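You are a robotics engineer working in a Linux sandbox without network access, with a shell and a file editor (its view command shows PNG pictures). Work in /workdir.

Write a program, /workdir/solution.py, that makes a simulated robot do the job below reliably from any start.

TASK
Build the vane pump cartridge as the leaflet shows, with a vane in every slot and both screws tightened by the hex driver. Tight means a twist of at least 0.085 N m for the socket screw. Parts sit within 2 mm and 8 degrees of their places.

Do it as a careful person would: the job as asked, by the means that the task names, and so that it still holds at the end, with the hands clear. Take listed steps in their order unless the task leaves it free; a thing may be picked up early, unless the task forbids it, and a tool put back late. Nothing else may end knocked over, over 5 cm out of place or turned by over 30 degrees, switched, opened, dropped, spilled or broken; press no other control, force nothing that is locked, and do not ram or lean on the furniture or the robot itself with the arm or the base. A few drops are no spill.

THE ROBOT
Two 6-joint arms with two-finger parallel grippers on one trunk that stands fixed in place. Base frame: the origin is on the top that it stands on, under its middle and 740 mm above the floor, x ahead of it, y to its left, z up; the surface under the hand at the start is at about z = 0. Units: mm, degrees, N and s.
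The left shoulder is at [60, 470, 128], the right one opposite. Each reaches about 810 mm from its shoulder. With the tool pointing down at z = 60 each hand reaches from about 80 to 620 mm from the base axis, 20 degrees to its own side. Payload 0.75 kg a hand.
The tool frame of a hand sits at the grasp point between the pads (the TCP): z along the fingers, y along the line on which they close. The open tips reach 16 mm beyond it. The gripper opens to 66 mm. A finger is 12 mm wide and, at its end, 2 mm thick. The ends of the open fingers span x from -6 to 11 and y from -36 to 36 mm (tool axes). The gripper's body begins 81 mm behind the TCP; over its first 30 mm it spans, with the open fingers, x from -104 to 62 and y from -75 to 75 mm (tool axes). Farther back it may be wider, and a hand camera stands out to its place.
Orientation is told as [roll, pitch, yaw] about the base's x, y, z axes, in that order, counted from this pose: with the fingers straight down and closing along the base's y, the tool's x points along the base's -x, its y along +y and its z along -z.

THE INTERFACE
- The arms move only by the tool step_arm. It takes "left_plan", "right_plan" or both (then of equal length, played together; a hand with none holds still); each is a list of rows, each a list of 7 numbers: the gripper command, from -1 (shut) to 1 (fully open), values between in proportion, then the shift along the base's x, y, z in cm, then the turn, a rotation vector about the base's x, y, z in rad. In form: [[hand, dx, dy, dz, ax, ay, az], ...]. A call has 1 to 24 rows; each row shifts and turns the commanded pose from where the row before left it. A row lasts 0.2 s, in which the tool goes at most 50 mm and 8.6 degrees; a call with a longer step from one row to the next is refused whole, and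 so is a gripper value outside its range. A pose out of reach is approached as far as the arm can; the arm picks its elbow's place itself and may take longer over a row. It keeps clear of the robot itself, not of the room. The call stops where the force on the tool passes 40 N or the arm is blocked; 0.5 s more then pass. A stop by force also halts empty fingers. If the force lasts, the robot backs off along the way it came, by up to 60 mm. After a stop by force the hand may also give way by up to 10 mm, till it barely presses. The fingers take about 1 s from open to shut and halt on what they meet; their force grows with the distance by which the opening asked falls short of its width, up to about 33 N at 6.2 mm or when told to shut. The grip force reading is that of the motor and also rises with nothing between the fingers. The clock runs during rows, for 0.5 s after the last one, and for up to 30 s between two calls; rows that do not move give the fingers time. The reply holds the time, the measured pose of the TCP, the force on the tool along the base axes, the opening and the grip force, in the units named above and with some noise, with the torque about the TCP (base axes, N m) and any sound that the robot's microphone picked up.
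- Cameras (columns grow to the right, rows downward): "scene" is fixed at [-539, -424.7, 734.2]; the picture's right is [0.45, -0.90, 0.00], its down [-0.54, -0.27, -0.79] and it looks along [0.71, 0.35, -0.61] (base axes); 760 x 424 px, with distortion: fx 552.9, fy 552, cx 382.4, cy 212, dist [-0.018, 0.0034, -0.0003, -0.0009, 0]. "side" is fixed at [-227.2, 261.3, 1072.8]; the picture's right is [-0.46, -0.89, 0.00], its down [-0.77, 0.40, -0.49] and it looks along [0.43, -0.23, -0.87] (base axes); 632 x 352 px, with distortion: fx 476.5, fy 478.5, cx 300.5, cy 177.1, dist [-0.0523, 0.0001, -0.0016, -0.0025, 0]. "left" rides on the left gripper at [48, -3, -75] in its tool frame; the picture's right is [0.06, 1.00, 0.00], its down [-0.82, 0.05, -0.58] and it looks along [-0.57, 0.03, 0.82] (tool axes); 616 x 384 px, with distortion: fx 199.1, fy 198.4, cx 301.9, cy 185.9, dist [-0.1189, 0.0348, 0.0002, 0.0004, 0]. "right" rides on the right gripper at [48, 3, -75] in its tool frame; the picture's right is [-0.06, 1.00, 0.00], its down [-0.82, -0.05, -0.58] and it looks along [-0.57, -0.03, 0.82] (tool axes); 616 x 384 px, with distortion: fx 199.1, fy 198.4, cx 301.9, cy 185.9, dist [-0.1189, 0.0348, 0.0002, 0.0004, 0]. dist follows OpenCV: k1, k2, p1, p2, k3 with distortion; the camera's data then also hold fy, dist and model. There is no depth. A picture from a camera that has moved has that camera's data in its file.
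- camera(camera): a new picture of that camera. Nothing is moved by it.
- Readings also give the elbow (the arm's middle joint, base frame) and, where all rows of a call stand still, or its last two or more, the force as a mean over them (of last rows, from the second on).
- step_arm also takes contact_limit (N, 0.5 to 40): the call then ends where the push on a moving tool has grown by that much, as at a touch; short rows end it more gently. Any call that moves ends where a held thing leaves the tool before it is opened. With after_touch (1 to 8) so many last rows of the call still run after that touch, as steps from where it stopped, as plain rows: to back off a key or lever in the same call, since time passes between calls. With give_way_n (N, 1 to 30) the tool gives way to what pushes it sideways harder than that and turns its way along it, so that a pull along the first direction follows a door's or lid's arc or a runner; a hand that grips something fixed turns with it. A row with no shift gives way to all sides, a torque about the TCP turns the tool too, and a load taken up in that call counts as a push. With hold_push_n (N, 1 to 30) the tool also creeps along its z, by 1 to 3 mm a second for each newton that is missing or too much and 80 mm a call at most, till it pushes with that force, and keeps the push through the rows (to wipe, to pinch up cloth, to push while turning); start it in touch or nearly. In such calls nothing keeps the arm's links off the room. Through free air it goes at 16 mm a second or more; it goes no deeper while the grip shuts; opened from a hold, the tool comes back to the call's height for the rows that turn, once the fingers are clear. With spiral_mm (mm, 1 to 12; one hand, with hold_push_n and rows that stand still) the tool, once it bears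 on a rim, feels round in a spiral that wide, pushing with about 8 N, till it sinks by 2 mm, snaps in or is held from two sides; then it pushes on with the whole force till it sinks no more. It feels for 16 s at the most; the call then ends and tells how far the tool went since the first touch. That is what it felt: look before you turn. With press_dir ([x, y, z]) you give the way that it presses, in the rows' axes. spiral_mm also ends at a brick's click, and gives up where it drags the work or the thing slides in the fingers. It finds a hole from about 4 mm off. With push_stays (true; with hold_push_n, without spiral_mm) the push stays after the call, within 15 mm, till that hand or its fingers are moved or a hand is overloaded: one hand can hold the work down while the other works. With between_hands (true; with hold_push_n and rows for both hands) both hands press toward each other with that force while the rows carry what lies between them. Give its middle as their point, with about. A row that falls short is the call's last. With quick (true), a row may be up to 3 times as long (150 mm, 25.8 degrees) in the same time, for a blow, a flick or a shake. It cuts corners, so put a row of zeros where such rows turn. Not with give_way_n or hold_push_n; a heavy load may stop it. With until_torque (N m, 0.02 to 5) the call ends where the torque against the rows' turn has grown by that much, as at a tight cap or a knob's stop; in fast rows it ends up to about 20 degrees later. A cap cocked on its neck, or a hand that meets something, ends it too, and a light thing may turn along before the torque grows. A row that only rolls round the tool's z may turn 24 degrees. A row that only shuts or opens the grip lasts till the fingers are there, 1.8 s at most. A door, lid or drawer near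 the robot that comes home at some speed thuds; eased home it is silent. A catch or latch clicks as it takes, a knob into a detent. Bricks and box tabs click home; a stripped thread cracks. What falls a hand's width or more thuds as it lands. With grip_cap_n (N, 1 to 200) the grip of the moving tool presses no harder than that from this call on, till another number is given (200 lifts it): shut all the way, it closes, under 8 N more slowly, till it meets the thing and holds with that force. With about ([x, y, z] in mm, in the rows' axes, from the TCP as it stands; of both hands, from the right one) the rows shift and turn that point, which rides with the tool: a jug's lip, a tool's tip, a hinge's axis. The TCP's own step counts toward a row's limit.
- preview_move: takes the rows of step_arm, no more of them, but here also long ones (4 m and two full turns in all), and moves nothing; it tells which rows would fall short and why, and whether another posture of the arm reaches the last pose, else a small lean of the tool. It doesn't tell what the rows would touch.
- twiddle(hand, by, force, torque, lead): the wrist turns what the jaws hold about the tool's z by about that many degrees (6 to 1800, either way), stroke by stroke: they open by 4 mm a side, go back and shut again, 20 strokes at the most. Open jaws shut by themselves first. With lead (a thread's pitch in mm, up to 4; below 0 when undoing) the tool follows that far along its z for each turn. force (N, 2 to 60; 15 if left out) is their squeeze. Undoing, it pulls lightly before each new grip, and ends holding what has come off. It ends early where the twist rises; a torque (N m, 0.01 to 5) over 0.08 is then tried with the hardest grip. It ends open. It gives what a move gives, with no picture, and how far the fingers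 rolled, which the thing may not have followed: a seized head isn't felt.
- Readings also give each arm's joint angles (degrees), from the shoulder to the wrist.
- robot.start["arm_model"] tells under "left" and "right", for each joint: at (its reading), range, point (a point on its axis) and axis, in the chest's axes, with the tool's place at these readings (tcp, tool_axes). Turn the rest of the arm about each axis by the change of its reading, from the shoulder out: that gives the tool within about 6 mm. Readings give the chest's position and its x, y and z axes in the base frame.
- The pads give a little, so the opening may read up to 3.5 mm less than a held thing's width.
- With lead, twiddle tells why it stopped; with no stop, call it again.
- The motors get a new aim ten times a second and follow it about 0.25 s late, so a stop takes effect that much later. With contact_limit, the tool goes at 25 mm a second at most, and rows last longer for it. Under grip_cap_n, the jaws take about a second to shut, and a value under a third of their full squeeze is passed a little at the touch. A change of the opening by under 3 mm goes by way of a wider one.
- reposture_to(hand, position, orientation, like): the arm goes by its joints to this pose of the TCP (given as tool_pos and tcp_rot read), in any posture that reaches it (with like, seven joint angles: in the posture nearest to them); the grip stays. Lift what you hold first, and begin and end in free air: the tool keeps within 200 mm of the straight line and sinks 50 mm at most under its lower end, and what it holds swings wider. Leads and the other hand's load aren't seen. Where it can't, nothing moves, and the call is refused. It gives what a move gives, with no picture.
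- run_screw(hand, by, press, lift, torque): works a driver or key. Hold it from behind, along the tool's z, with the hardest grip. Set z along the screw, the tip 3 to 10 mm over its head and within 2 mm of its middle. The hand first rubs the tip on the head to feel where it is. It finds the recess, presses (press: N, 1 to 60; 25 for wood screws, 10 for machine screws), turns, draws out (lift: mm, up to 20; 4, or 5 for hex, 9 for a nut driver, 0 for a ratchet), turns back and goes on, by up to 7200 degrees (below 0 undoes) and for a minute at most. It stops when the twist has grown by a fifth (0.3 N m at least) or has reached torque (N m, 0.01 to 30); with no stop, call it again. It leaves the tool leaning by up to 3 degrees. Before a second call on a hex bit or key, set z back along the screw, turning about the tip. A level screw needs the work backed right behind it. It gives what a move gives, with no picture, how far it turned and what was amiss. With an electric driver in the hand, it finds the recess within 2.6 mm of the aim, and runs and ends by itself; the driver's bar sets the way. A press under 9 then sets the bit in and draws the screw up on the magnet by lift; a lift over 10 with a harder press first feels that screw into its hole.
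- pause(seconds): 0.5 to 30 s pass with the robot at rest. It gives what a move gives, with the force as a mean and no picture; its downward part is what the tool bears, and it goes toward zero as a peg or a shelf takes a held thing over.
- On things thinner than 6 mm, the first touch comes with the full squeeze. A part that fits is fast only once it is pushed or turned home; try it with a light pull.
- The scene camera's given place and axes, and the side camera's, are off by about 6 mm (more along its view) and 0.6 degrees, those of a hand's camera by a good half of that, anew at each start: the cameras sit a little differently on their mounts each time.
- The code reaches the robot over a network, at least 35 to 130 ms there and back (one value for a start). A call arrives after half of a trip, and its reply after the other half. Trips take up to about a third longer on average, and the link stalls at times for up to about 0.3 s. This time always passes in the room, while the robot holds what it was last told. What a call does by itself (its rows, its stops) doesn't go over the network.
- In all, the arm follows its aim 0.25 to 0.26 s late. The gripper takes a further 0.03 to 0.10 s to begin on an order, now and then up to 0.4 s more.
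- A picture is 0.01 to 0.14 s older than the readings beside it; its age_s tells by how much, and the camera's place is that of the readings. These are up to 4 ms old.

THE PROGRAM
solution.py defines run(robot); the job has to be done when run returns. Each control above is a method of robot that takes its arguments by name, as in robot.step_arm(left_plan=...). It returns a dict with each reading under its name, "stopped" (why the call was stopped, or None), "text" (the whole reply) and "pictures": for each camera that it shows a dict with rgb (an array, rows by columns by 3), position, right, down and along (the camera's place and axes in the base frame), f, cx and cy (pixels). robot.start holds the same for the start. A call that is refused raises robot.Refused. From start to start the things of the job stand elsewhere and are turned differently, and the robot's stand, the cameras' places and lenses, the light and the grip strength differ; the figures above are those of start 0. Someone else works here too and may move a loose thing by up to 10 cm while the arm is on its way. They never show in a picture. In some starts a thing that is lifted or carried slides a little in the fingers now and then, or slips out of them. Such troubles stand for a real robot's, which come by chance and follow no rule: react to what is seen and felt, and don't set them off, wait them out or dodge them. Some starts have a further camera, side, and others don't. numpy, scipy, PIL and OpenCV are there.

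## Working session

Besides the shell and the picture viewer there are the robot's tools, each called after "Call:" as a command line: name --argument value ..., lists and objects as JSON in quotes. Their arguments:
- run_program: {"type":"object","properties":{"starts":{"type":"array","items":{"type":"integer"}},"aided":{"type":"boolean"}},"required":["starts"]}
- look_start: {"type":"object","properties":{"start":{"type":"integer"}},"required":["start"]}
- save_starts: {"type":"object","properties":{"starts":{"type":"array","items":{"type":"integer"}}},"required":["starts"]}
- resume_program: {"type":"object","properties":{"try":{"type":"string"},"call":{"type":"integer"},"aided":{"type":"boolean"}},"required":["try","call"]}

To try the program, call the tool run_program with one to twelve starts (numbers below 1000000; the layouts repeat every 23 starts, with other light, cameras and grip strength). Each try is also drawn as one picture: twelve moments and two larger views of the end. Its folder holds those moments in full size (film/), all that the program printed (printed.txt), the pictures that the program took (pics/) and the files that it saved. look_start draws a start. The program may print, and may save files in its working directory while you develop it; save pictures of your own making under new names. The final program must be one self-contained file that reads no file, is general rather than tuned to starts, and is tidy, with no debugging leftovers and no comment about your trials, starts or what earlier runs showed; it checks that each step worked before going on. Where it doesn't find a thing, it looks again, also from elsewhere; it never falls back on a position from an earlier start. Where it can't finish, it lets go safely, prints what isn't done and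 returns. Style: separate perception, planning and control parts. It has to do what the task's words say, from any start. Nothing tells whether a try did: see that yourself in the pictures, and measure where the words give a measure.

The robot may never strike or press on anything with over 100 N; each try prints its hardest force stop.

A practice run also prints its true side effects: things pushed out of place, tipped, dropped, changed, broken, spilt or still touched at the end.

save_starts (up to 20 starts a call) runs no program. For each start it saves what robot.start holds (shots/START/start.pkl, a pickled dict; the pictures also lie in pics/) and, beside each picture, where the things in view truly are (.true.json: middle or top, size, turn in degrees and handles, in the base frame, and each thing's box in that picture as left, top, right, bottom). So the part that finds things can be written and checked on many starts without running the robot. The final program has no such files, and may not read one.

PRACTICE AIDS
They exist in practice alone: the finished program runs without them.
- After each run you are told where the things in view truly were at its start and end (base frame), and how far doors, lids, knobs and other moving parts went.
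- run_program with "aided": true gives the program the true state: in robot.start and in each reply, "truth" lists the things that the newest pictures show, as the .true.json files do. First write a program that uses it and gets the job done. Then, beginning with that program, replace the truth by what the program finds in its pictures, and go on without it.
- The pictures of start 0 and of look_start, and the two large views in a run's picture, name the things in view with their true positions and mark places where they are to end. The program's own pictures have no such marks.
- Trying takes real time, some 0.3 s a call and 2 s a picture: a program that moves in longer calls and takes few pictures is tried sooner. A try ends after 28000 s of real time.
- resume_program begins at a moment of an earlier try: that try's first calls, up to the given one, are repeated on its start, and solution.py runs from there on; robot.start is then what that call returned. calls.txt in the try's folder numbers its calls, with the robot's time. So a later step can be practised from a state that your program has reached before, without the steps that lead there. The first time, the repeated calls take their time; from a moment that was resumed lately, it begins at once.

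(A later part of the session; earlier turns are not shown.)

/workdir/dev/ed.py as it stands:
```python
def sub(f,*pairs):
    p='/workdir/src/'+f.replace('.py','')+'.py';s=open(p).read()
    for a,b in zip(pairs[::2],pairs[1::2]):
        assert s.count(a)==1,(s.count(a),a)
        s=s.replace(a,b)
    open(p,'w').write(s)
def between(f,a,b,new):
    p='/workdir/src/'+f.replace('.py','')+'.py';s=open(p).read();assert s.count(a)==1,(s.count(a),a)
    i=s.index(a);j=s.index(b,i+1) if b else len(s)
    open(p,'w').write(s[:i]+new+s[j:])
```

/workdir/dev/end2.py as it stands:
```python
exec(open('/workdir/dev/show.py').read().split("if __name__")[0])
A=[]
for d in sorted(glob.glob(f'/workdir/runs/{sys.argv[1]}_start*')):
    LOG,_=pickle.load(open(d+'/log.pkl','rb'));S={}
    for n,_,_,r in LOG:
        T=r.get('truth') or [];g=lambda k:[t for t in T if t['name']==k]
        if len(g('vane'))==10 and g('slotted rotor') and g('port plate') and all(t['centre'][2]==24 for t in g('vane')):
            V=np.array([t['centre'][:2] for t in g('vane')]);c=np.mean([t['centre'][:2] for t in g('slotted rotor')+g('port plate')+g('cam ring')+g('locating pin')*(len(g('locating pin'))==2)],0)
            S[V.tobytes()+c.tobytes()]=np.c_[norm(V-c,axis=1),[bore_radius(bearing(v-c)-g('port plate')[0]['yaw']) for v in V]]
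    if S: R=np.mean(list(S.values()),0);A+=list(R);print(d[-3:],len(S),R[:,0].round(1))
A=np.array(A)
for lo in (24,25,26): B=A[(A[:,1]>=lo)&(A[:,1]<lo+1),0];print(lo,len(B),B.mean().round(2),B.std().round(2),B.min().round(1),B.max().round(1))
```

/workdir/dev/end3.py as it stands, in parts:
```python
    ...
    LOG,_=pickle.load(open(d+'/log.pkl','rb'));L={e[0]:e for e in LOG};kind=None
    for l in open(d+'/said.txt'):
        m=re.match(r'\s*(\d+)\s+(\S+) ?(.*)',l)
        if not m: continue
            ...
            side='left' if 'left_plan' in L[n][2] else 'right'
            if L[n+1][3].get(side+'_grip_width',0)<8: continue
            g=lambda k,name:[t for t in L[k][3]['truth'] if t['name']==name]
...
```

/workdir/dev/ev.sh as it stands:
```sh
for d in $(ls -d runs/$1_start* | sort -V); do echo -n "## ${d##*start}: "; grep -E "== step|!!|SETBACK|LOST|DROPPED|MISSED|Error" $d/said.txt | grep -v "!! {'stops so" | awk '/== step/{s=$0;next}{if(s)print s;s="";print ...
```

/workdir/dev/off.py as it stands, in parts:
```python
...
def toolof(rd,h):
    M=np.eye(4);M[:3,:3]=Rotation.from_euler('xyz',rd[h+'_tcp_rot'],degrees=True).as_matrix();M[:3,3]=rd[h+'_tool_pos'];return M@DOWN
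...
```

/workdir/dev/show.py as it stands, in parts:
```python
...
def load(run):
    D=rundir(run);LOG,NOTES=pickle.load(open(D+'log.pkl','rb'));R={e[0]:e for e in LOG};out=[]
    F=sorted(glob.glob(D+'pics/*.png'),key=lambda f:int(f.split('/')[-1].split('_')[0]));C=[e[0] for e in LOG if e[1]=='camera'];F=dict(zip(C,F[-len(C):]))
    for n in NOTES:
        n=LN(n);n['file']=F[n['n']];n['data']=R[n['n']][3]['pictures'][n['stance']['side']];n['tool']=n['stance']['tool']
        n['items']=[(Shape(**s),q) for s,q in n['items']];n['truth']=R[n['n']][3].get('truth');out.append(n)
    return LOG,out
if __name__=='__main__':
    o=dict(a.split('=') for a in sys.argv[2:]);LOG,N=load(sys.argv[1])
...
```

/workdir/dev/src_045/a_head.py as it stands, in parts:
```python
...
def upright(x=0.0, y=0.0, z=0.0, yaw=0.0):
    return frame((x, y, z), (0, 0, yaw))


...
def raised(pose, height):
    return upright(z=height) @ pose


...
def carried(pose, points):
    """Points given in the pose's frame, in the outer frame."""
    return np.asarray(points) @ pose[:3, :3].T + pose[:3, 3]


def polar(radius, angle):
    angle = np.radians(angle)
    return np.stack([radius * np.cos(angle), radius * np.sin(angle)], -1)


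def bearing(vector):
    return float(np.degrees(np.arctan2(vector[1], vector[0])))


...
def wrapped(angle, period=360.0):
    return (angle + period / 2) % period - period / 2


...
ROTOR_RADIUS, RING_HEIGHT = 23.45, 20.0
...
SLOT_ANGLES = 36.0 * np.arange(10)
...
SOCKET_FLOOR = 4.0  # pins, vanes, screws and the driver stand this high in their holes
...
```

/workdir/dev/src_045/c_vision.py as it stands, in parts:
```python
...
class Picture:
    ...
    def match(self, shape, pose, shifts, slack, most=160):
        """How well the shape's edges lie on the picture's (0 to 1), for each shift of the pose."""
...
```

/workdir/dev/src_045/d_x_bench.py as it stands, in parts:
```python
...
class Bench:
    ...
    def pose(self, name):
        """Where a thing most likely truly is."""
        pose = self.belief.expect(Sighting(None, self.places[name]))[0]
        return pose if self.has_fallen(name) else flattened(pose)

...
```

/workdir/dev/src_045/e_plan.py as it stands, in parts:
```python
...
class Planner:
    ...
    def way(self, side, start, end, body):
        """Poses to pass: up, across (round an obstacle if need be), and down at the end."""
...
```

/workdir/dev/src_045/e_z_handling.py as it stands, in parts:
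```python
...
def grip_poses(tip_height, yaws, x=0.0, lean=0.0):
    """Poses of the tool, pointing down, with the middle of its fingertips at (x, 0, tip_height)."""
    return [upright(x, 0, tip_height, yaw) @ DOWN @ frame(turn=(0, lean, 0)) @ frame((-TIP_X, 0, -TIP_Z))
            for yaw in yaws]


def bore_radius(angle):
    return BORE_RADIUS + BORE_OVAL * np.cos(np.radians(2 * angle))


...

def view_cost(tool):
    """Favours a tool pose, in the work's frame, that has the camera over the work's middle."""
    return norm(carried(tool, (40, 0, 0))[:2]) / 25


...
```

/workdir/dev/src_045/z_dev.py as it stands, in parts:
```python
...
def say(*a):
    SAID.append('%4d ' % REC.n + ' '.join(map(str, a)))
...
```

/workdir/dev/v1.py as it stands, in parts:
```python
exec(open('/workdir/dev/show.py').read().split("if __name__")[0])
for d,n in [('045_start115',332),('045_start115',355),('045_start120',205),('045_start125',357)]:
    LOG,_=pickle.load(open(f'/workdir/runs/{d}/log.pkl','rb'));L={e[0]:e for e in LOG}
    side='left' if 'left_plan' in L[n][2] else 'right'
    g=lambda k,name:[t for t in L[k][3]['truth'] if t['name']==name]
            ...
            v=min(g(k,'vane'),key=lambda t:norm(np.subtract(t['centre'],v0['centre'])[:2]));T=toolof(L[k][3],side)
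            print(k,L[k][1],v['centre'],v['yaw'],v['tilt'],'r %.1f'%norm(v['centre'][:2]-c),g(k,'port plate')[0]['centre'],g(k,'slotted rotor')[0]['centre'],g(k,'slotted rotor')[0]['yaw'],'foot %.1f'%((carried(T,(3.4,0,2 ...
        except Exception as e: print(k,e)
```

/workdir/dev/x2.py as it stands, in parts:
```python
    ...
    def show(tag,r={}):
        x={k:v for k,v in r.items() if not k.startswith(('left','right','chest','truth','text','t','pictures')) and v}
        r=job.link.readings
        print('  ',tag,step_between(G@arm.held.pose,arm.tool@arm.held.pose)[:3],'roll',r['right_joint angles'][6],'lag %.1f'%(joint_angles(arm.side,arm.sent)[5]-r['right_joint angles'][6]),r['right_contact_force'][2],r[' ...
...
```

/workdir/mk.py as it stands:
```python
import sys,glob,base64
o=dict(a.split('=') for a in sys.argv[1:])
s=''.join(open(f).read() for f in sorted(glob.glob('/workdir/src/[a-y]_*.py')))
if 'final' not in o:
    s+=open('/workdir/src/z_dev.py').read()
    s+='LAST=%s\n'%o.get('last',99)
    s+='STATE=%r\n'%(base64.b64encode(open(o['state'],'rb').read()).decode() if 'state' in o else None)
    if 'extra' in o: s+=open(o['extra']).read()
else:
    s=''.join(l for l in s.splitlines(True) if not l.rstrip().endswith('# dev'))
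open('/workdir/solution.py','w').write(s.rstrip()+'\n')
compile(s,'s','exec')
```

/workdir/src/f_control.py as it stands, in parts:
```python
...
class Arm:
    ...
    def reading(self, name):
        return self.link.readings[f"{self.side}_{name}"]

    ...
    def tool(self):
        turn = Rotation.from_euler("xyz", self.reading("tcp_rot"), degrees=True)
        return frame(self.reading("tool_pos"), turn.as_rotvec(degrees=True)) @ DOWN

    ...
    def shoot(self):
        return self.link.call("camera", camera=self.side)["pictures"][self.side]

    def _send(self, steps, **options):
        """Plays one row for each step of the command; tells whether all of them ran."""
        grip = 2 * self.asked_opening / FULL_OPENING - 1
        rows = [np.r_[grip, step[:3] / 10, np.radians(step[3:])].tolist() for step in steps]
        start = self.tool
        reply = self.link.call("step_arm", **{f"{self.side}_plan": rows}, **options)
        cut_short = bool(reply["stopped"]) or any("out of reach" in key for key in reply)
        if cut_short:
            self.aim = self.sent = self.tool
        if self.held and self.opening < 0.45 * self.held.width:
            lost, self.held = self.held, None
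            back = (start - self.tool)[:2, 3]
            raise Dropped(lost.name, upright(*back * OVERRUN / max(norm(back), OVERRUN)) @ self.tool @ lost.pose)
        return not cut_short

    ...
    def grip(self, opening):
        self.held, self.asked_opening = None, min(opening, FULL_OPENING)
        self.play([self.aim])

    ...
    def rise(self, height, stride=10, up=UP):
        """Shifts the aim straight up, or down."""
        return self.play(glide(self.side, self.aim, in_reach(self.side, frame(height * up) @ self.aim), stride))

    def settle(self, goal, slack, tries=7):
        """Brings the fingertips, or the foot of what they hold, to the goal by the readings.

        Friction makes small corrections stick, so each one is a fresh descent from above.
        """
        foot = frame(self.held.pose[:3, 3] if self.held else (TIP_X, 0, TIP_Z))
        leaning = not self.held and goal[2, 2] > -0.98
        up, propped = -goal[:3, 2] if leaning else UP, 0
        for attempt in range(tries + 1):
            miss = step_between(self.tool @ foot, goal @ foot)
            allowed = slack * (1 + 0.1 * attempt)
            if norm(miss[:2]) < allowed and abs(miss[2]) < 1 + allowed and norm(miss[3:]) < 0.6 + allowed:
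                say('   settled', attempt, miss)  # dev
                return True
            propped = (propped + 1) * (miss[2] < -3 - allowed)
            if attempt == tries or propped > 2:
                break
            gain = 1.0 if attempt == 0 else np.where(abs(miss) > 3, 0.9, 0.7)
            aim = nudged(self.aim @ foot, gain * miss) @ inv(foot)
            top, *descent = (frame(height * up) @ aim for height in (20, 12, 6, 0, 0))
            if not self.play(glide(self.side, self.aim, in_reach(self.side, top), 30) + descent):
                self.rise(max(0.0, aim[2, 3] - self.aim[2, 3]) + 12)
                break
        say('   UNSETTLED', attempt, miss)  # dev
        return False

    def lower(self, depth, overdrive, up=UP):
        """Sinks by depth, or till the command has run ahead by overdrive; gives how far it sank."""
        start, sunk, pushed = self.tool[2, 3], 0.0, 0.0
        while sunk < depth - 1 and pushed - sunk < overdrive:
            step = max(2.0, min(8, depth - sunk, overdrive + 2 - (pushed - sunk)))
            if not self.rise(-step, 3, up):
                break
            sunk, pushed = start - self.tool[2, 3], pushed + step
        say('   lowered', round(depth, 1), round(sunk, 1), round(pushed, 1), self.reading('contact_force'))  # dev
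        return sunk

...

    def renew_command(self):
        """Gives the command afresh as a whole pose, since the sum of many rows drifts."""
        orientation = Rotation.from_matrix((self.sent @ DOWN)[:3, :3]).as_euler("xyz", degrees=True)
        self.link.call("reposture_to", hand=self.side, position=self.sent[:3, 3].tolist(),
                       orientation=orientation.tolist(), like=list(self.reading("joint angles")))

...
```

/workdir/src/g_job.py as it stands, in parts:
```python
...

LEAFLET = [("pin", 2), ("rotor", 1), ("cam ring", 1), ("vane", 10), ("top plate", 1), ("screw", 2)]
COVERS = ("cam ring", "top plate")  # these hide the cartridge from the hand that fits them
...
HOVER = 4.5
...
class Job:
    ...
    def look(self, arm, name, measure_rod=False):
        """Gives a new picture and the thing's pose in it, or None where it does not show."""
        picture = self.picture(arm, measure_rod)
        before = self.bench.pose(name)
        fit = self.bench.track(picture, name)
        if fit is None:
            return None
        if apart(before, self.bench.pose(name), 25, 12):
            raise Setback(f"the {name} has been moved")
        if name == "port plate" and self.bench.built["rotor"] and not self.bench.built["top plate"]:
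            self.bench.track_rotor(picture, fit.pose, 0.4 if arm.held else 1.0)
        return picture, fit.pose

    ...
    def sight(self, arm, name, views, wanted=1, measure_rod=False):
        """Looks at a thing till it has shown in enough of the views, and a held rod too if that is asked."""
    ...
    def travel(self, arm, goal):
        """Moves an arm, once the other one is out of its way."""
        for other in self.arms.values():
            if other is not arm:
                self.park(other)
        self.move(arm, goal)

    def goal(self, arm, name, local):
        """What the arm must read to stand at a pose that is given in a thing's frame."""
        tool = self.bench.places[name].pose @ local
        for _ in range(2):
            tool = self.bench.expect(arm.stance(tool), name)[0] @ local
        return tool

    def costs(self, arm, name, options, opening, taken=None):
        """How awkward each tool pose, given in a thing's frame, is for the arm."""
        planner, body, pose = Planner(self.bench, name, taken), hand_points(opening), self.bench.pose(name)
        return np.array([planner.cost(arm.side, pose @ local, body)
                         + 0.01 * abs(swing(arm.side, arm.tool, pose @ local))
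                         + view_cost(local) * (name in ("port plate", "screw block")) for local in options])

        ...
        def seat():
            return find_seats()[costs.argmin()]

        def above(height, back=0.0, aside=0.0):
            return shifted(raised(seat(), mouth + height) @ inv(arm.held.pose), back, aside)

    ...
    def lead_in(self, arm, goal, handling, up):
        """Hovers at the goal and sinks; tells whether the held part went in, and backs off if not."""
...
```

```bash
cd /workdir && cat > dev/v2.py <<'E'
exec(open('/workdir/dev/show.py').read().split("if __name__")[0])
import re
A=[];ID=[]
for d in sorted(sum((glob.glob(f'/workdir/runs/{a}_start*') for a in sys.argv[1].split(',')),[])):
    LOG,_=pickle.load(open(d+'/log.pkl','rb'));L={e[0]:e for e in LOG};kind=None
    for l in open(d+'/said.txt'):
        m=re.match(r'\s*(\d+)\s+(\S+) ?(.*)',l)
        if not m: continue
        n,w,rest=int(m[1]),m[2],m[3]
        if w=='INSERT': kind=rest.split()[0]
        if w in('settled','UNSETTLED'): h=n
        if w=='lowered' and kind=='vane' and n+3 in L:
            side='left' if 'left_plan' in L[n][2] else 'right'
            e=n
            while e+1 in L and L[e+1][1]=='step_arm' and L[e+1][3].get(side+'_grip_width',0)<8: e+=1
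            if e+1 not in L or L[e+1][1]!='step_arm' or e==n: continue
            g=lambda k,name:[t for t in L[k][3]['truth'] if t['name']==name]
            try:
                c=np.mean([t['centre'][:2] for nm in('slotted rotor','port plate','cam ring') for t in g(n,nm)]+[np.mean([t['centre'][:2] for t in g(n,'locating pin')],0)]*2*(len(g(n,'locating pin'))==2),0);T=toolof(L[n][3],side)
                v0=max(g(h,'vane'),key=lambda t:t['centre'][2]);assert v0['centre'][2]>40
                V=[min(g(k,'vane'),key=lambda t:norm(np.subtract(t['centre'],v0['centre'])[:2])) for k in(h,n,e,e+1)]
                assert all(norm(np.subtract(t['centre'],v0['centre'])[:2])<5 for t in V)
                u=np.subtract(v0['centre'][:2],c);u/=norm(u);br=bore_radius(bearing(u)-g(n,'port plate')[0]['yaw'])
            except Exception as ex: continue
            foot=lambda k:carried(toolof(L[k][3],side),(3.4,0,28))[:2]@np.c_[u,(-u[1],u[0])]
            A.append([br,e-n]+[norm(t['centre'][:2]-c) for t in V]+[V[2]['centre'][2],V[2]['tilt'],*foot(n)-foot(h),*foot(e)-foot(n),*foot(e+1)-foot(e),wrapped(V[3]['yaw']-V[2]['yaw'])]);ID.append((d[-12:],n))
A=np.array(A)
print('br steps r:hover low eased released z tilt dlow dease drel dyaw');print(A.mean(0).round(2),'\n',A.std(0).round(2))
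for i in np.where(A[:,5]>float(sys.argv[2]))[0]: print(ID[i],A[i].round(1))
E
python3 dev/v2.py 046 0
```

```text
br steps r:hover low eased released z tilt dlow dease drel dyaw
[26.31  5.44 18.77 18.07 18.76 18.82 33.06  0.31 -0.58 -0.2   0.56  0.22  0.06  0.09  0.19] 
 [0.5  1.72 0.78 0.6  0.53 0.63 0.74 0.46 0.62 0.44 0.48 0.38 0.47 0.68 0.84]
('046_start115', 201) [27.   4.  19.2 17.7 18.4 18.4 33.   1.  -0.8 -0.8  0.6  0.6 -0.1  0.1  0. ]
('046_start115', 237) [25.9  7.  18.  18.1 18.1 19.1 33.   0.   0.1 -0.3 -0.1  0.1 -0.2  0.9 -1. ]
('046_start115', 327) [25.9  7.  18.4 18.4 18.7 18.7 34.   1.   0.   0.2  0.3  0.4  1.1  0.1  1. ]
('046_start115', 360) [27.   2.  17.8 17.8 18.6 18.4 34.   1.  -0.2 -0.5  0.6  0.5 -0.1 -0.7 -1. ]
('046_start115', 389) [25.9  3.  19.  18.  19.  19.  33.   0.  -1.2 -0.2  0.6  0.2  0.  -0.1  0. ]
('046_start115', 469) [26.   7.  19.6 18.4 18.7 18.7 33.   0.  -1.  -0.6  0.2  0.8  0.   0.   0. ]
('046_start116', 177) [27.   7.  19.  18.7 18.7 18.7 33.   0.  -0.4 -0.8 -0.1  0.2  0.1  1.8 -1. ]
('046_start116', 215) [26.3  4.  18.3 17.5 18.3 17.5 33.   0.  -1.   0.   0.3  1.  -0.5  1.7  0. ]
('046_start116', 298) [26.   7.  18.6 17.6 19.  19.  33.   0.  -0.7 -0.3  0.8 -0.7  0.2  0.5  0. ]
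('046_start116', 332) [27.   7.  19.5 19.5 19.5 19.8 34.   0.  -0.   0.  -0.  -0.1  0.2 -0.5 -1. ]
('046_start116', 364) [25.8  7.  19.5 18.7 18.7 18.7 32.   0.  -0.5 -0.  -0.1  0.1 -0.3 -0.5  0. ]
('046_start116', 447) [25.9  7.  17.5 18.  18.  19.3 34.   1.   0.9  1.  -0.  -0.1  0.3  0.2  1. ]
('046_start119', 238) [27.   3.  19.1 18.3 19.1 19.  34.   0.  -0.9 -0.3  0.9  0.4  0.3 -0.   1. ]
('046_start119', 279) [25.9  4.  18.6 17.6 19.6 18.7 32.   0.  -1.4 -0.1  1.5 -0.3  0.1 -0.1  0. ]
('046_start119', 365) [26.   3.  18.6 17.7 17.7 17.7 32.   0.  -0.4  0.   0.4  0.3 -1.   0.8 -1. ]
('046_start119', 398) [27.   7.  18.4 17.6 18.4 19.8 33.   1.  -0.3 -0.6  0.5  0.6  1.1  0.6  0. ]
('046_start119', 437) [25.9  5.  17.8 17.8 19.8 18.8 32.   0.   0.6 -0.1  1.3 -0.   0.   0.   0. ]
('046_start119', 524) [26.   5.  20.7 19.5 19.8 19.8 32.   0.  -1.  -0.6  0.4  1.2 -0.6  0.8  1. ]
('046_start120', 210) [27.   7.  18.8 17.4 18.8 18.8 34.   1.  -1.3  0.1  0.6  0.3  0.1  0.1  0. ]
('046_start120', 242) [26.1  6.  19.2 18.1 19.1 19.1 33.   1.  -1.1 -0.1  1.1  0.3  0.2 -0.6  0. ]
('046_start120', 338) [25.8  6.  18.4 17.5 18.6 17.7 33.   0.  -1.1 -0.   0.6  0.7  0.4 -0.1  0. ]
('046_start120', 368) [27.   3.  19.2 17.8 17.8 18.6 33.   0.  -1.5 -0.4  0.4  0.1  1.1 -0.7  1. ]
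('046_start120', 400) [26.   5.  19.3 17.3 18.3 18.3 33.   1.  -1.3  0.5  0.6 -0.3  0.8 -1.3  0. ]
('046_start120', 491) [26.   7.  18.4 18.4 18.4 18.2 34.   0.  -0.2  0.1  0.  -0.1 -0.2  0.5  0. ]
('046_start121', 220) [27.   7.  19.  17.6 19.  18.4 34.   0.  -1.1 -0.7  0.7  0.5  0.2  0.6 -1. ]
('046_start121', 255) [26.   4.  18.7 17.8 18.7 18.7 34.   0.  -1.5  0.1  1.9 -0.1  0.2 -0.1  1. ]
('046_start121', 329) [26.   7.  19.7 19.6 19.6 19.7 33.   1.  -0.4 -1.3 -0.  -0.  -0.1  0.4  3. ]
('046_start121', 362) [27.   2.  20.8 18.7 18.7 18.7 33.   0.  -1.6 -0.9  0.7  0.2  0.   0.   0. ]
('046_start121', 386) [26.1  7.  18.8 17.6 18.8 18.8 33.   0.  -0.5  0.4  0.3 -0.1  0.5 -1.1  0. ]
('046_start121', 472) [25.7  7.  17.6 17.6 18.6 18.6 33.   1.   0.6 -0.4  0.2  0.4 -0.4  0.4  0. ]
('046_start125', 243) [27.   3.  18.2 18.2 18.9 18.9 34.   1.  -0.6  0.5  0.7  0.3  0.   0.1  0. ]
('046_start125', 278) [25.9  5.  19.  18.  19.  19.  33.   0.  -0.5 -0.4  0.9  0.2 -0.2 -1.2  1. ]
('046_start125', 374) [26.   7.  18.7 18.7 19.6 20.9 33.   0.   0.2  0.1  1.6  0.1  0.1  0.1  2. ]
('046_start125', 405) [27.   6.  18.  18.  18.  18.8 32.   0.  -0.8 -0.5  1.   0.7 -0.1 -0.1  0. ]
('046_start125', 453) [25.8  7.  17.2 17.2 18.2 18.2 31.   0.  -0.1 -0.   0.4 -0.3 -0.7 -0.1  0. ]
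('046_start125', 563) [26.2  4.  18.7 17.8 18.7 18.7 33.   0.  -0.1 -0.2  0.6  0.3 -0.6  0.8  1. ]
```

```bash
cd /workdir && for r in 042 043 044 045 046; do echo $r $(cat runs/${r}_start*/said.txt | grep -c "MISSED vane"); done; diff -r dev/src_044 dev/src_045; sed -n 1,47p src/e_plan.py
```

```text
042 5
043 0
044 2
045 3
046 3
diff -r dev/src_044/e_z_handling.py dev/src_045/e_z_handling.py
79a80,86
> def way_out(kind, seat):
>     """The way, in a part's frame, back along which it enters. A vane with room to slide is drawn inward."""
>     outward = bearing(seat[:, 3])
>     slant = 0.15 if kind == "vane" and seat[2, 3] > SOCKET_FLOOR and bore_radius(outward) > 25.2 else 0
>     return seat[:3, :3].T @ np.r_[polar(slant, outward), 1]
> 
> 
diff -r dev/src_044/g_job.py dev/src_045/g_job.py
281c281
<             if self.lead_in(arm, goal, handling):
---
>             if self.lead_in(arm, goal, handling, way_out(kind, seat())):
290c290
<     def lead_in(self, arm, goal, handling):
---
>     def lead_in(self, arm, goal, handling, up):
295c295
<         sunk = arm.lower(to_mouth + handling.plunge, handling.overdrive, part[:3, 2]) if lined_up else 0
---
>         sunk = arm.lower(to_mouth + handling.plunge, handling.overdrive, part[:3, :3] @ up) if lined_up else 0
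# ============================================================================
# PLANNING: REACH AND ROOM
# Obstacles are upright cylinders (x, y, radius, foot, top).
# ============================================================================

HAND_BODY = np.vstack([box_points((-34, 34), (-75, 75), (-115, -81), 18),
                       box_points((-104, -34), (-25, 25), (-150, -100), 18),
                       box_points((36, 64), (-16, 16), (-100, -66), 18),
                       box_points((-40, 40), (-40, 40), (-240, -130), 30)])
STAND = np.array([(0, 0, 52, 0, 45), (0, 0, 42, 45, 95)]
                 + [(-0.4 * (z - 70), 0, 26, z, z + 30) for z in range(95, 520, 30)]
                 + [(*shoulder[:2], *size) for shoulder in SHOULDERS.values()
                    for size in ((100, 0, 140), (88, 140, 190))])
NO_WAY = 1000.0  # the cost of a pose that is out of reach


def hand_points(opening):
    fingers = [(x, sign * (opening / 2 + out), TIP_Z - up)
               for up in (0, 6, 12, 20, 30, 42, 56, 70, 84) for sign in (-1, 1)
               for x in (-1.5 - 0.3 * up, TIP_X, 8.2 + 0.2 * up) for out in (0, 2 + 0.45 * up)]
    return np.vstack([HAND_BODY, fingers])


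def clearance(points, obstacles):
    """The least distance between any of the points and any of the obstacles."""
    x, y, radius, foot, top = np.transpose(obstacles)[:, :, None]
    beside = np.hypot(points[:, 0] - x, points[:, 1] - y) - radius
    return float(np.maximum(beside, np.maximum(points[:, 2] - top, foot - points[:, 2])).min())


def stretch(side, tool):
    """The distance from shoulder to wrist, as a share of the longest possible."""
    return norm(wrist_of(tool) - SHOULDERS[side]) / (UPPER_ARM + FOREARM)


def joint_room(side, tool):
    angles = joint_angles(side, tool)
    return float(np.minimum(angles - JOINT_LOW, JOINT_HIGH - angles).min())


def swing(side, start, end):
    """The turn about the vertical between two tool poses, the way that the wrist can roll."""
    change = joint_angles(side, end) - joint_angles(side, start)
    by_joints = change[0] - change[5]
    return by_joints + wrapped(bearing(end[:, 1]) - bearing(start[:, 1]) - by_joints)
```

```bash
cd /workdir && cp -r src dev/src_046 && cp dev/src_044/*.py src/ && python3 - <<'E'
exec(open('dev/ed.py').read())
sub('f_control','''    def renew_command(self):''','''    def bring_to_stop(self, way):
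        """Slides the held part along a way to its stop, then just off it, lest it spring back when let go."""
        self.rise(5, 1.5, way)
        stop = self.tool @ self.held.pose
        for _ in range(24):
            gap = (stop - self.tool @ self.held.pose)[:3, 3] @ way
            say('   eased', round(gap, 2))  # dev
            if 0.35 < gap < 1.2:
                break
            self.rise(0.6 if gap > 1 else -0.6, up=way)

    def renew_command(self):''',
'''        """Shifts the aim straight up, or down."""''','''        """Shifts the aim straight up, or along another way."""''')
sub('e_z_handling','''def view_cost(tool):''','''def can_slide(kind, seat):
    """Tells whether a part has room to slide outward from its seat, as a vane has where the bore is wide."""
    return kind == "vane" and seat[2, 3] > SOCKET_FLOOR and bore_radius(bearing(seat[:, 3])) > 25.2


def view_cost(tool):''')
sub('g_job','''            if self.lead_in(arm, goal, handling):
''','''            if self.lead_in(arm, goal, handling):
                if can_slide(kind, seat()):
                    arm.bring_to_stop((goal @ inv(above(HOVER)))[:3, :2] @ polar(-1, bearing(seat()[:, 3])))
''')
E
python3 mk.py last=17; diff -r dev/src_044 src | head -50
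```

```text
diff -r dev/src_044/e_z_handling.py src/e_z_handling.py
79a80,84
> def can_slide(kind, seat):
>     """Tells whether a part has room to slide outward from its seat, as a vane has where the bore is wide."""
>     return kind == "vane" and seat[2, 3] > SOCKET_FLOOR and bore_radius(bearing(seat[:, 3])) > 25.2
> 
> 
diff -r dev/src_044/f_control.py src/f_control.py
138c138
<         """Shifts the aim straight up, or down."""
---
>         """Shifts the aim straight up, or along another way."""
176a177,187
> 
>     def bring_to_stop(self, way):
>         """Slides the held part along a way to its stop, then just off it, lest it spring back when let go."""
>         self.rise(5, 1.5, way)
>         stop = self.tool @ self.held.pose
>         for _ in range(24):
>             gap = (stop - self.tool @ self.held.pose)[:3, 3] @ way
>             say('   eased', round(gap, 2))  # dev
>             if 0.35 < gap < 1.2:
>                 break
>             self.rise(0.6 if gap > 1 else -0.6, up=way)
diff -r dev/src_044/g_job.py src/g_job.py
281a282,283
>                 if can_slide(kind, seat()):
>                     arm.bring_to_stop((goal @ inv(above(HOVER)))[:3, :2] @ polar(-1, bearing(seat()[:, 3])))
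```

Call:
run_program --starts '[115,116,119,120,121,125]' --aided true

```text
start 115: the program ran to its end; ended at 770 s after 492 calls; force stops 0; side effects: none; picture: runs/047_start115/film.png
truly, at the start (base frame, mm): port plate middle [130.0, 37.0, 16.0], turned -100.0 degrees; cam ring middle [246.0, -66.0, 10.0], turned -98.0 degrees; slotted rotor middle [79.0, 187.0, 10.0], turned -2.0 degrees; top plate middle [181.0, 172.0, 12.0], turned -164.0 degrees; vane middle [86.0, -96.0, 14.0], turned -35.0 degrees; vane middle [67.0, -124.0, 14.0], turned -35.0 degrees; vane middle [47.0, -151.0, 14.0], turned -35.0 degrees; vane middle [27.0, -179.0, 14.0], turned -35.0 degrees; vane middle [8.0, -207.0, 14.0], turned -35.0 degrees; vane middle [120.0, -120.0, 14.0], turned -35.0 degrees; vane middle [101.0, -148.0, 14.0], turned -35.0 degrees; vane middle [81.0, -176.0, 14.0], turned -35.0 degrees; vane middle [62.0, -203.0, 14.0], turned -35.0 degrees; vane middle [42.0, -231.0, 14.0], turned -35.0 degrees; locating pin middle [213.0, -179.0, 24.0], turned -87.0 degrees; locating pin middle [215.0, -217.0, 24.0], turned -87.0 degrees
truly, at the end (base frame, mm): port plate middle [154.0, 23.0, 16.0], turned -132.0 degrees; cam ring middle [154.0, 23.0, 24.0], turned 48.0 degrees; slotted rotor middle [154.0, 23.0, 24.0], turned -22.0 degrees; top plate middle [181.0, 172.0, 12.0], turned -164.0 degrees; vane middle [166.0, 37.0, 24.0], turned 50.0 degrees; vane middle [145.0, 38.0, 24.0], turned 122.0 degrees; vane middle [164.0, 7.0, 24.0], turned -58.0 degrees; vane middle [172.0, 27.0, 24.0], turned -165.0 degrees; vane middle [156.0, 41.0, 24.0], turned 86.0 degrees; vane middle [137.0, 30.0, 24.0], turned -23.0 degrees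; vane middle [136.0, 18.0, 24.0], turned -167.0 degrees; vane middle [142.0, 8.0, 24.0], turned 50.0 degrees; vane middle [153.0, 4.0, 24.0], turned -95.0 degrees; vane middle [172.0, 16.0, 24.0], turned -22.0 degrees; locating pin middle [152.0, 57.0, 24.0], turned -51.0 degrees; locating pin middle [156.0, -11.0, 24.0], turned 110.0 degrees
done 492 770.2
real 807 cpu 77

start 116: the program ran to its end; ended at 715 s after 490 calls; force stops 0; side effects: none; picture: runs/047_start116/film.png
truly, at the start (base frame, mm): port plate middle [176.0, 24.0, 16.0], turned -167.0 degrees; cam ring middle [224.0, -116.0, 10.0], turned 35.0 degrees; slotted rotor middle [250.0, -302.0, 10.0], turned -20.0 degrees; top plate middle [-3.0, -184.0, 12.0], turned 131.0 degrees; vane middle [162.0, 167.0, 14.0], turned 150.0 degrees; vane middle [179.0, 197.0, 14.0], turned 150.0 degrees; vane middle [196.0, 226.0, 14.0], turned 150.0 degrees; vane middle [213.0, 256.0, 14.0], turned 150.0 degrees; vane middle [230.0, 285.0, 14.0], turned 150.0 degrees; vane middle [126.0, 188.0, 14.0], turned 150.0 degrees; vane middle [143.0, 218.0, 14.0], turned 150.0 degrees; vane middle [160.0, 247.0, 14.0], turned 150.0 degrees; vane middle [177.0, 277.0, 14.0], turned 150.0 degrees; vane middle [194.0, 306.0, 14.0], turned 150.0 degrees; locating pin middle [28.0, 150.0, 24.0], turned 93.0 degrees; locating pin middle [26.0, 188.0, 24.0], turned 93.0 degrees
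truly, at the end (base frame, mm): port plate middle [177.0, 21.0, 16.0], turned -166.0 degrees; cam ring middle [177.0, 20.0, 24.0], turned 14.0 degrees; slotted rotor middle [177.0, 21.0, 24.0], turned -55.0 degrees; top plate middle [-3.0, -184.0, 12.0], turned 131.0 degrees; vane middle [176.0, 2.0, 24.0], turned 89.0 degrees; vane middle [188.0, 5.0, 24.0], turned 125.0 degrees; vane middle [197.0, 27.0, 24.0], turned -163.0 degrees; vane middle [177.0, 39.0, 24.0], turned -91.0 degrees; vane middle [160.0, 27.0, 24.0], turned 161.0 degrees; vane middle [156.0, 15.0, 24.0], turned 17.0 degrees; vane middle [164.0, 5.0, 24.0], turned -127.0 degrees; vane middle [194.0, 15.0, 24.0], turned 161.0 degrees; vane middle [188.0, 36.0, 24.0], turned -127.0 degrees; vane middle [166.0, 36.0, 24.0], turned 125.0 degrees; locating pin middle [159.0, -9.0, 24.0], turned 36.0 degrees; locating pin middle [194.0, 50.0, 24.0], turned -130.0 degrees
done 490 715.0
real 780 cpu 76

start 119: the program ran to its end; ended at 896 s after 607 calls; force stops 0; side effects: none; picture: runs/047_start119/film.png
truly, at the start (base frame, mm): port plate middle [116.0, 28.0, 16.0], turned -19.0 degrees; cam ring middle [270.0, 189.0, 10.0], turned -176.0 degrees; slotted rotor middle [120.0, 275.0, 10.0], turned -79.0 degrees; top plate middle [-5.0, 235.0, 12.0], turned -87.0 degrees; vane middle [5.0, -159.0, 14.0], turned 23.0 degrees; vane middle [18.0, -191.0, 14.0], turned 23.0 degrees; vane middle [31.0, -222.0, 14.0], turned 23.0 degrees; vane middle [44.0, -253.0, 14.0], turned 23.0 degrees; vane middle [57.0, -285.0, 14.0], turned 23.0 degrees; vane middle [43.0, -143.0, 14.0], turned 23.0 degrees; vane middle [56.0, -175.0, 14.0], turned 23.0 degrees; vane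 middle [70.0, -206.0, 14.0], turned 23.0 degrees; vane middle [83.0, -237.0, 14.0], turned 23.0 degrees; vane middle [96.0, -269.0, 14.0], turned 23.0 degrees; locating pin middle [187.0, -86.0, 24.0], turned -83.0 degrees; locating pin middle [192.0, -123.0, 24.0], turned -83.0 degrees
truly, at the end (base frame, mm): port plate middle [145.0, 20.0, 16.0], turned 49.0 degrees; cam ring middle [145.0, 20.0, 24.0], turned -131.0 degrees; slotted rotor middle [145.0, 21.0, 24.0], turned -96.0 degrees; top plate middle [-5.0, 235.0, 12.0], turned -87.0 degrees; vane middle [126.0, 16.0, 24.0], turned 11.0 degrees; vane middle [132.0, 6.0, 24.0], turned 46.0 degrees; vane middle [143.0, 2.0, 24.0], turned 84.0 degrees; vane middle [154.0, 4.0, 24.0], turned 119.0 degrees; vane middle [157.0, 34.0, 24.0], turned 48.0 degrees; vane middle [136.0, 36.0, 24.0], turned 120.0 degrees; vane middle [162.0, 13.0, 24.0], turned -24.0 degrees; vane middle [164.0, 25.0, 24.0], turned 12.0 degrees; vane middle [129.0, 28.0, 24.0], turned 155.0 degrees; vane middle [147.0, 39.0, 24.0], turned -96.0 degrees; locating pin middle [143.0, 54.0, 24.0], turned -53.0 degrees; locating pin middle [148.0, -14.0, 24.0], turned 113.0 degrees
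done 607 896.3
real 907 cpu 81

start 120: the program ran to its end; ended at 775 s after 517 calls; force stops 0; side effects: none; picture: runs/047_start120/film.png
truly, at the start (base frame, mm): port plate middle [210.0, -118.0, 16.0], turned -84.0 degrees; cam ring middle [12.0, 118.0, 10.0], turned -31.0 degrees; slotted rotor middle [202.0, -2.0, 10.0], turned -125.0 degrees; top plate middle [207.0, 102.0, 12.0], turned 72.0 degrees; vane middle [39.0, -153.0, 14.0], turned 4.0 degrees; vane middle [42.0, -187.0, 14.0], turned 4.0 degrees; vane middle [44.0, -221.0, 14.0], turned 4.0 degrees; vane middle [47.0, -254.0, 14.0], turned 4.0 degrees; vane middle [49.0, -288.0, 14.0], turned 4.0 degrees; vane middle [81.0, -150.0, 14.0], turned 4.0 degrees; vane middle [84.0, -184.0, 14.0], turned 4.0 degrees; vane middle [86.0, -217.0, 14.0], turned 4.0 degrees; vane middle [89.0, -251.0, 14.0], turned 4.0 degrees; vane middle [91.0, -285.0, 14.0], turned 4.0 degrees; locating pin middle [260.0, -227.0, 24.0], turned -109.0 degrees; locating pin middle [248.0, -262.0, 24.0], turned -109.0 degrees
truly, at the end (base frame, mm): port plate middle [140.0, -66.0, 16.0], turned -131.0 degrees; cam ring middle [140.0, -65.0, 24.0], turned 49.0 degrees; slotted rotor middle [140.0, -66.0, 24.0], turned -159.0 degrees; top plate middle [207.0, 102.0, 12.0], turned 72.0 degrees; vane middle [151.0, -80.0, 24.0], turned -51.0 degrees; vane middle [158.0, -71.0, 24.0], turned -16.0 degrees; vane middle [157.0, -60.0, 24.0], turned 20.0 degrees; vane middle [150.0, -51.0, 24.0], turned 55.0 degrees; vane middle [130.0, -82.0, 24.0], turned 57.0 degrees; vane middle [139.0, -48.0, 24.0], turned 92.0 degrees; vane middle [128.0, -52.0, 24.0], turned 129.0 degrees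; vane middle [122.0, -61.0, 24.0], turned 165.0 degrees; vane middle [123.0, -73.0, 24.0], turned 22.0 degrees; vane middle [141.0, -84.0, 24.0], turned 93.0 degrees; locating pin middle [142.0, -100.0, 24.0], turned 109.0 degrees; locating pin middle [137.0, -32.0, 24.0], turned -91.0 degrees
done 517 775.0
real 819 cpu 77

start 121: the program ran to its end; ended at 752 s after 511 calls; force stops 0; side effects: none; picture: runs/047_start121/film.png
truly, at the start (base frame, mm): port plate middle [215.0, -20.0, 16.0], turned -52.0 degrees; cam ring middle [35.0, 131.0, 10.0], turned 38.0 degrees; slotted rotor middle [179.0, 178.0, 10.0], turned -90.0 degrees; top plate middle [153.0, 327.0, 12.0], turned -25.0 degrees; vane middle [55.0, -150.0, 14.0], turned 11.0 degrees; vane middle [61.0, -184.0, 14.0], turned 11.0 degrees; vane middle [68.0, -217.0, 14.0], turned 11.0 degrees; vane middle [74.0, -250.0, 14.0], turned 11.0 degrees; vane middle [81.0, -284.0, 14.0], turned 11.0 degrees; vane middle [96.0, -142.0, 14.0], turned 11.0 degrees; vane middle [102.0, -175.0, 14.0], turned 11.0 degrees; vane middle [109.0, -209.0, 14.0], turned 11.0 degrees; vane middle [116.0, -242.0, 14.0], turned 11.0 degrees; vane middle [122.0, -275.0, 14.0], turned 11.0 degrees; locating pin middle [188.0, -174.0, 24.0], turned -64.0 degrees; locating pin middle [205.0, -208.0, 24.0], turned -64.0 degrees
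truly, at the end (base frame, mm): port plate middle [213.0, -16.0, 16.0], turned -139.0 degrees; cam ring middle [213.0, -16.0, 24.0], turned 40.0 degrees; slotted rotor middle [213.0, -16.0, 24.0], turned -170.0 degrees; top plate middle [153.0, 327.0, 12.0], turned -25.0 degrees; vane middle [205.0, 0.0, 24.0], turned 118.0 degrees; vane middle [197.0, -8.0, 24.0], turned -26.0 degrees; vane middle [195.0, -19.0, 24.0], turned 9.0 degrees; vane middle [200.0, -29.0, 24.0], turned 45.0 degrees; vane middle [227.0, -2.0, 24.0], turned 46.0 degrees; vane middle [211.0, -34.0, 24.0], turned -99.0 degrees; vane middle [222.0, -32.0, 24.0], turned -62.0 degrees; vane middle [230.0, -24.0, 24.0], turned -26.0 degrees; vane middle [232.0, -12.0, 24.0], turned 11.0 degrees; vane middle [216.0, 2.0, 24.0], turned 82.0 degrees; locating pin middle [216.0, 18.0, 24.0], turned -62.0 degrees; locating pin middle [211.0, -50.0, 24.0], turned 42.0 degrees
done 511 752.2
real 806 cpu 79

start 125: the program ran to its end; ended at 880 s after 567 calls; force stops 0; side effects: none; picture: runs/047_start125/film.png
truly, at the start (base frame, mm): port plate middle [115.0, 34.0, 16.0], turned 6.0 degrees; cam ring middle [108.0, 177.0, 10.0], turned -120.0 degrees; slotted rotor middle [54.0, 319.0, 10.0], turned -17.0 degrees; top plate middle [248.0, 144.0, 12.0], turned 164.0 degrees; vane middle [52.0, -127.0, 14.0], turned 24.0 degrees; vane middle [66.0, -158.0, 14.0], turned 24.0 degrees; vane middle [80.0, -189.0, 14.0], turned 24.0 degrees; vane middle [93.0, -220.0, 14.0], turned 24.0 degrees; vane middle [107.0, -251.0, 14.0], turned 24.0 degrees; vane middle [90.0, -110.0, 14.0], turned 24.0 degrees; vane middle [104.0, -141.0, 14.0], turned 24.0 degrees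; vane middle [118.0, -172.0, 14.0], turned 24.0 degrees; vane middle [132.0, -203.0, 14.0], turned 24.0 degrees; vane middle [146.0, -234.0, 14.0], turned 24.0 degrees; locating pin middle [226.0, -68.0, 24.0], turned -86.0 degrees; locating pin middle [229.0, -105.0, 24.0], turned -86.0 degrees
truly, at the end (base frame, mm): port plate middle [146.0, 25.0, 16.0], turned 50.0 degrees; cam ring middle [146.0, 25.0, 24.0], turned -131.0 degrees; slotted rotor middle [146.0, 25.0, 24.0], turned -19.0 degrees; top plate middle [248.0, 144.0, 12.0], turned 164.0 degrees; vane middle [158.0, 41.0, 24.0], turned 52.0 degrees; vane middle [129.0, 20.0, 24.0], turned -165.0 degrees; vane middle [134.0, 10.0, 24.0], turned 51.0 degrees; vane middle [156.0, 10.0, 24.0], turned -56.0 degrees; vane middle [129.0, 32.0, 24.0], turned -20.0 degrees; vane middle [147.0, 44.0, 24.0], turned 88.0 degrees; vane middle [146.0, 7.0, 24.0], turned 88.0 degrees; vane middle [163.0, 19.0, 24.0], turned -20.0 degrees; vane middle [164.0, 31.0, 24.0], turned 16.0 degrees; vane middle [136.0, 40.0, 24.0], turned -56.0 degrees; locating pin middle [144.0, 59.0, 24.0], turned -43.0 degrees; locating pin middle [149.0, -9.0, 24.0], turned 110.0 degrees
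done 567 880.2
real 836 cpu 77
```

```bash
cd /workdir && python3 dev/end2.py 047; bash dev/ev.sh 047; sed -i 's/for k in(h,n,e,e+1)\]/for k in(h,n+1,e,e+1)]/; s/\*foot(n)-foot(h),\*foot(e)-foot(n)/*foot(n+1)-foot(h),*foot(e)-foot(n+1)/; s/for t in g(n,nm)\]/for t in g(e,nm)]/; s/g(n,.locating pin.)/g(e,"locating pin")/g' dev/v2.py; python3 dev/v2.py 047 0
```

```text
115 1 [18.4 17.5 18.9 18.4 18.1 18.4 18.7 19.2 19.  19.3]
116 1 [18.6 19.2 21.2 18.4 18.  21.5 20.2 18.1 19.  18.8]
119 1 [19.7 19.4 18.3 18.4 18.2 18.3 18.3 19.4 18.  18.9]
120 1 [18.1 18.9 18.2 18.  18.9 17.8 18.2 18.4 18.3 18.2]
121 1 [18.  18.1 18.4 18.5 19.7 18.1 18.3 18.6 19.2 18.2]
125 1 [19.9 17.9 19.3 17.9 18.6 19.  18.  17.8 18.8 18.1]
24 24 18.38 0.43 17.5 19.3
25 13 18.67 0.67 17.8 20.2
26 23 18.94 0.94 17.9 21.5
## 115: 
## 116:  [5 rotor ] 87 LOST rotor
## 119:  [6 cam ring ] 201 MISSED cam ring True
## 120: 
## 121: 
## 125: 
br steps r:hover low eased released z tilt dlow dease drel dyaw
[26.33  9.11 19.02 17.81 18.52 18.85 33.83  0.28 -1.17 -0.41  0.61  0.42  0.4   0.25  0.22] 
 [0.5  4.13 0.79 0.48 0.52 0.95 1.62 0.51 0.82 0.7  0.24 0.72 0.53 0.52 1.62]
('047_start115', 210) [27.   8.  19.8 17.7 18.4 18.4 32.   0.  -2.4 -0.9  0.4  1.2 -0.1 -0.1  0. ]
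('047_start115', 243) [25.8  9.  18.4 17.4 18.4 18.4 32.   0.  -1.   0.   0.5 -0.  -0.1 -0.   0. ]
('047_start115', 325) [26.1 10.  17.9 17.6 17.9 17.9 32.   0.  -0.2 -1.2  0.5  0.7  0.3  0.4 -1. ]
('047_start115', 357) [27.   9.  19.2 17.8 19.2 19.8 35.   1.  -0.7 -0.7  0.7  0.4  0.1 -0.   0. ]
('047_start115', 396) [25.8 13.  18.  18.  19.  19.  31.   0.   0.1 -0.1  1.  -0.3 -0.4  0.2  0. ]
('047_start115', 481) [26.1  6.  19.6 18.2 18.7 18.4 38.   0.  -1.7 -1.5  0.6  1.3  0.2  0.4  1. ]
('047_start116', 170) [27.  23.  18.4 18.4 18.7 21.4 33.   1.   0.3 -0.3  0.4  0.2  1.   0.3  0. ]
('047_start116', 218) [26.  18.  17.8 17.1 18.  21.  35.   0.  -0.8 -0.7  0.4  2.4  1.6  0.1  2. ]
('047_start116', 318) [26.1  5.  19.9 18.3 18.6 18.6 33.   0.  -1.9  0.7  0.5 -0.6  0.  -0.1  0. ]
('047_start116', 348) [27.  20.  19.2 19.2 20.2 21.8 33.   0.  -0.  -0.5  0.8 -0.2  0.9 -0.1  2. ]
('047_start116', 391) [25.6 10.  18.3 17.3 18.3 18.3 33.   0.  -1.3 -1.5  1.1  1.7 -0.1 -0.2  0. ]
('047_start116', 475) [26.  10.  18.  17.6 18.9 18.  33.   0.   0.3  0.8  0.6 -1.1  0.3 -0.7  1. ]
('047_start119', 267) [27.   6.  18.6 17.8 18.5 18.5 35.   0.  -1.2 -2.2  0.4  0.5  0.6  0.5 -2. ]
('047_start119', 315) [26.2  8.  18.2 17.1 18.1 18.1 32.   0.  -1.   0.6  0.9 -0.3  0.3 -0.   0. ]
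('047_start119', 412) [25.9 12.  18.6 17.5 17.7 19.6 33.   0.  -0.8 -0.6  0.4  0.6  1.   0.5 -1. ]
('047_start119', 451) [27.  10.  19.6 17.4 18.8 19.5 34.   0.  -1.8 -1.2  0.9 -0.1  1.9  1.1 -5. ]
('047_start119', 493) [26.1  9.  19.5 17.6 18.6 18.6 35.   0.  -1.1  0.4  0.5  0.1  0.9  0.4  0. ]
('047_start119', 592) [25.7  9.  19.  19.  19.4 19.4 36.   0.  -0.3 -0.6  0.2  1.8  0.   0.3  3. ]
('047_start120', 224) [27.   6.  19.  17.6 18.3 18.3 33.   2.  -1.   0.4  0.6  0.5  0.3  0.8  2. ]
('047_start120', 254) [25.8 10.  20.  18.  18.  19.  35.   0.  -2.1  0.7  0.5  0.1  0.9  1.2  4. ]
('047_start120', 346) [26.2  6.  19.2 17.9 18.2 18.2 35.   1.  -1.1 -0.2  0.5  0.6  0.7  1.   0. ]
('047_start120', 386) [27.   5.  18.9 18.1 18.1 18.1 34.   0.  -1.  -0.3  0.4 -0.   0.5  1.3 -2. ]
('047_start120', 420) [25.7  4.  19.8 17.8 17.8 17.8 36.   1.  -2.  -0.   0.7 -0.2  0.7 -1.3  0. ]
('047_start120', 502) [26.4  9.  19.2 17.9 18.3 18.3 34.   1.  -0.9 -0.4  0.3  0.9  0.3  0.6  1. ]
('047_start121', 219) [27.  11.  17.8 17.2 18.5 19.3 33.   0.  -0.7 -0.9  0.8  0.8  0.1  0.4  2. ]
('047_start121', 257) [26.   4.  20.6 17.4 18.4 18.4 36.   0.  -3.2 -0.1  0.6  0.1  0.2  0.3  1. ]
('047_start121', 332) [26.4 11.  18.5 17.3 18.5 18.5 34.   0.  -1.5 -0.4  1.   0.5  0.9  0.9  0. ]
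('047_start121', 373) [26.9  5.  18.7 17.3 18.7 18.  33.   0.  -1.3 -0.8  0.4  0.1  0.   0.3  0. ]
('047_start121', 402) [25.6  8.  19.1 18.1 18.1 18.1 34.   1.  -1.3  0.4  0.6 -0.2 -0.5  0.1  1. ]
('047_start121', 494) [26.2 12.  18.1 17.9 18.2 19.2 33.   0.  -0.4 -1.4  0.4  1.2  0.4  0.2  1. ]
('047_start125', 229) [27.   9.  19.1 17.6 19.3 19.8 31.   1.  -1.1 -0.6  1.   0.8  0.   0.  -1. ]
('047_start125', 271) [25.8  6.  20.6 17.6 17.6 17.6 33.   0.  -2.9  0.   0.4  0.1 -0.  -0.4  1. ]
('047_start125', 374) [26.2  7.  19.  17.7 18.7 18.7 34.   0.  -1.3 -0.7  0.3  0.1  1.3  0.7 -3. ]
('047_start125', 413) [27.   6.  18.4 18.4 19.2 19.2 33.   0.  -0.6  0.2  0.9  0.1  0.   0.  -1. ]
('047_start125', 454) [25.9  8.  20.6 17.6 18.6 18.6 34.   0.  -2.6  0.1  0.8 -0.2  0.  -0.2  1. ]
('047_start125', 555) [26.1  6.  19.7 18.2 18.8 18.8 38.   1.  -1.3 -1.   1.   1.6  0.2  0.3  1. ]
```

```bash
cd /workdir && cp -r src dev/src_047 && cp dev/src_044/*.py src/ && tail -3 runs/047_start116/calls.txt | cut -c1-200; ls runs/047_start116; python3 - <<'E'
import pickle
exec(open('/workdir/dev/show.py').read().split("if __name__")[0])
LOG,_=pickle.load(open('runs/047_start116/log.pkl','rb'))
for t in LOG[-1][3]['truth'][:6]: print(t)
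E
cat > dev/x_wipe.py <<'E'
def radii():
    g=lambda k:[t for t in REC.truth if t['name']==k]
    c=np.mean([t['centre'][:2] for t in g('slotted rotor')+g('port plate')+g('cam ring')+g('locating pin')*(len(g('locating pin'))==2)],0)
    V=sorted((round(bearing(np.subtract(t['centre'][:2],c))),round(float(norm(t['centre'][:2]-c)),1),t['centre'][2]) for t in g('vane'))
    print(c,[t['yaw'] for t in g('slotted rotor')+g('port plate')],V)
def EXTRA(job):
    arm=min(job.arms.values(), key=lambda arm: norm((arm.tool - job.bench.pose("port plate"))[:3, 3]))
    arm.shoot(); radii()
    for k in (0,1,4):
        options=[job.bench.rotor @ upright(z=RING_HEIGHT, yaw=SLOT_ANGLES[k]) @ g for g in grip_poses(0,(90,270))]
        local=options[job.costs(arm,"port plate",options,42).argmin()]
        arm.asked_opening=40
        job.travel(arm, job.goal(arm,"port plate",raised(local,44)))
        job.sight(arm,"port plate",[raised(local,25)])
        arm.settle(job.goal(arm,"port plate",raised(local,6)),1.0)
        print(k,'sunk',arm.lower(12,4),arm.reading('contact_force'))
        for o in (36,32,28):
            arm.grip(o); print(arm.opening,arm.reading('contact_force'),arm.tool[:3,3]); radii()
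        arm.rise(40)
    arm.shoot(); radii()
E
python3 mk.py last=17 state=runs/047_start116/state17.bin extra=dev/x_wipe.py
```

```text
488 713.1 s step_arm
489 715.0 s step_arm
490 715.1 s camera
calls.txt
film
film.png
log.pkl
pics
printed.txt
said.txt
solution.py
state01.bin
state02.bin
state03.bin
state04.bin
state05.bin
state06.bin
state07.bin
state08.bin
state09.bin
state10.bin
state11.bin
state12.bin
state13.bin
state14.bin
state15.bin
state16.bin
state17.bin
{'name': 'port plate', 'centre': [177.0, 21.0, 16.0], 'size': [84.0, 84.0, 32.0], 'yaw': -166.0, 'tilt': 0, 'foot_top_z': [0.0, 32.0]}
{'name': 'cam ring', 'centre': [177.0, 20.0, 24.0], 'size': [84.0, 84.0, 20.0], 'yaw': 14.0, 'tilt': 0, 'foot_top_z': [14.0, 34.0]}
{'name': 'slotted rotor', 'centre': [177.0, 21.0, 24.0], 'size': [46.0, 47.0, 20.0], 'yaw': -55.0, 'tilt': 0, 'foot_top_z': [14.0, 34.0]}
{'name': 'top plate', 'centre': [-3.0, -184.0, 12.0], 'size': [84.0, 84.0, 23.0], 'yaw': 131.0, 'tilt': 0, 'foot_top_z': [0.0, 23.0]}
{'name': 'vane', 'centre': [176.0, 2.0, 24.0], 'size': [11.0, 3.0, 20.0], 'yaw': 89.0, 'tilt': 0, 'foot_top_z': [14.0, 34.0]}
{'name': 'vane', 'centre': [188.0, 5.0, 24.0], 'size': [11.0, 3.0, 20.0], 'yaw': 125.0, 'tilt': 0, 'foot_top_z': [14.0, 34.0]}
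```

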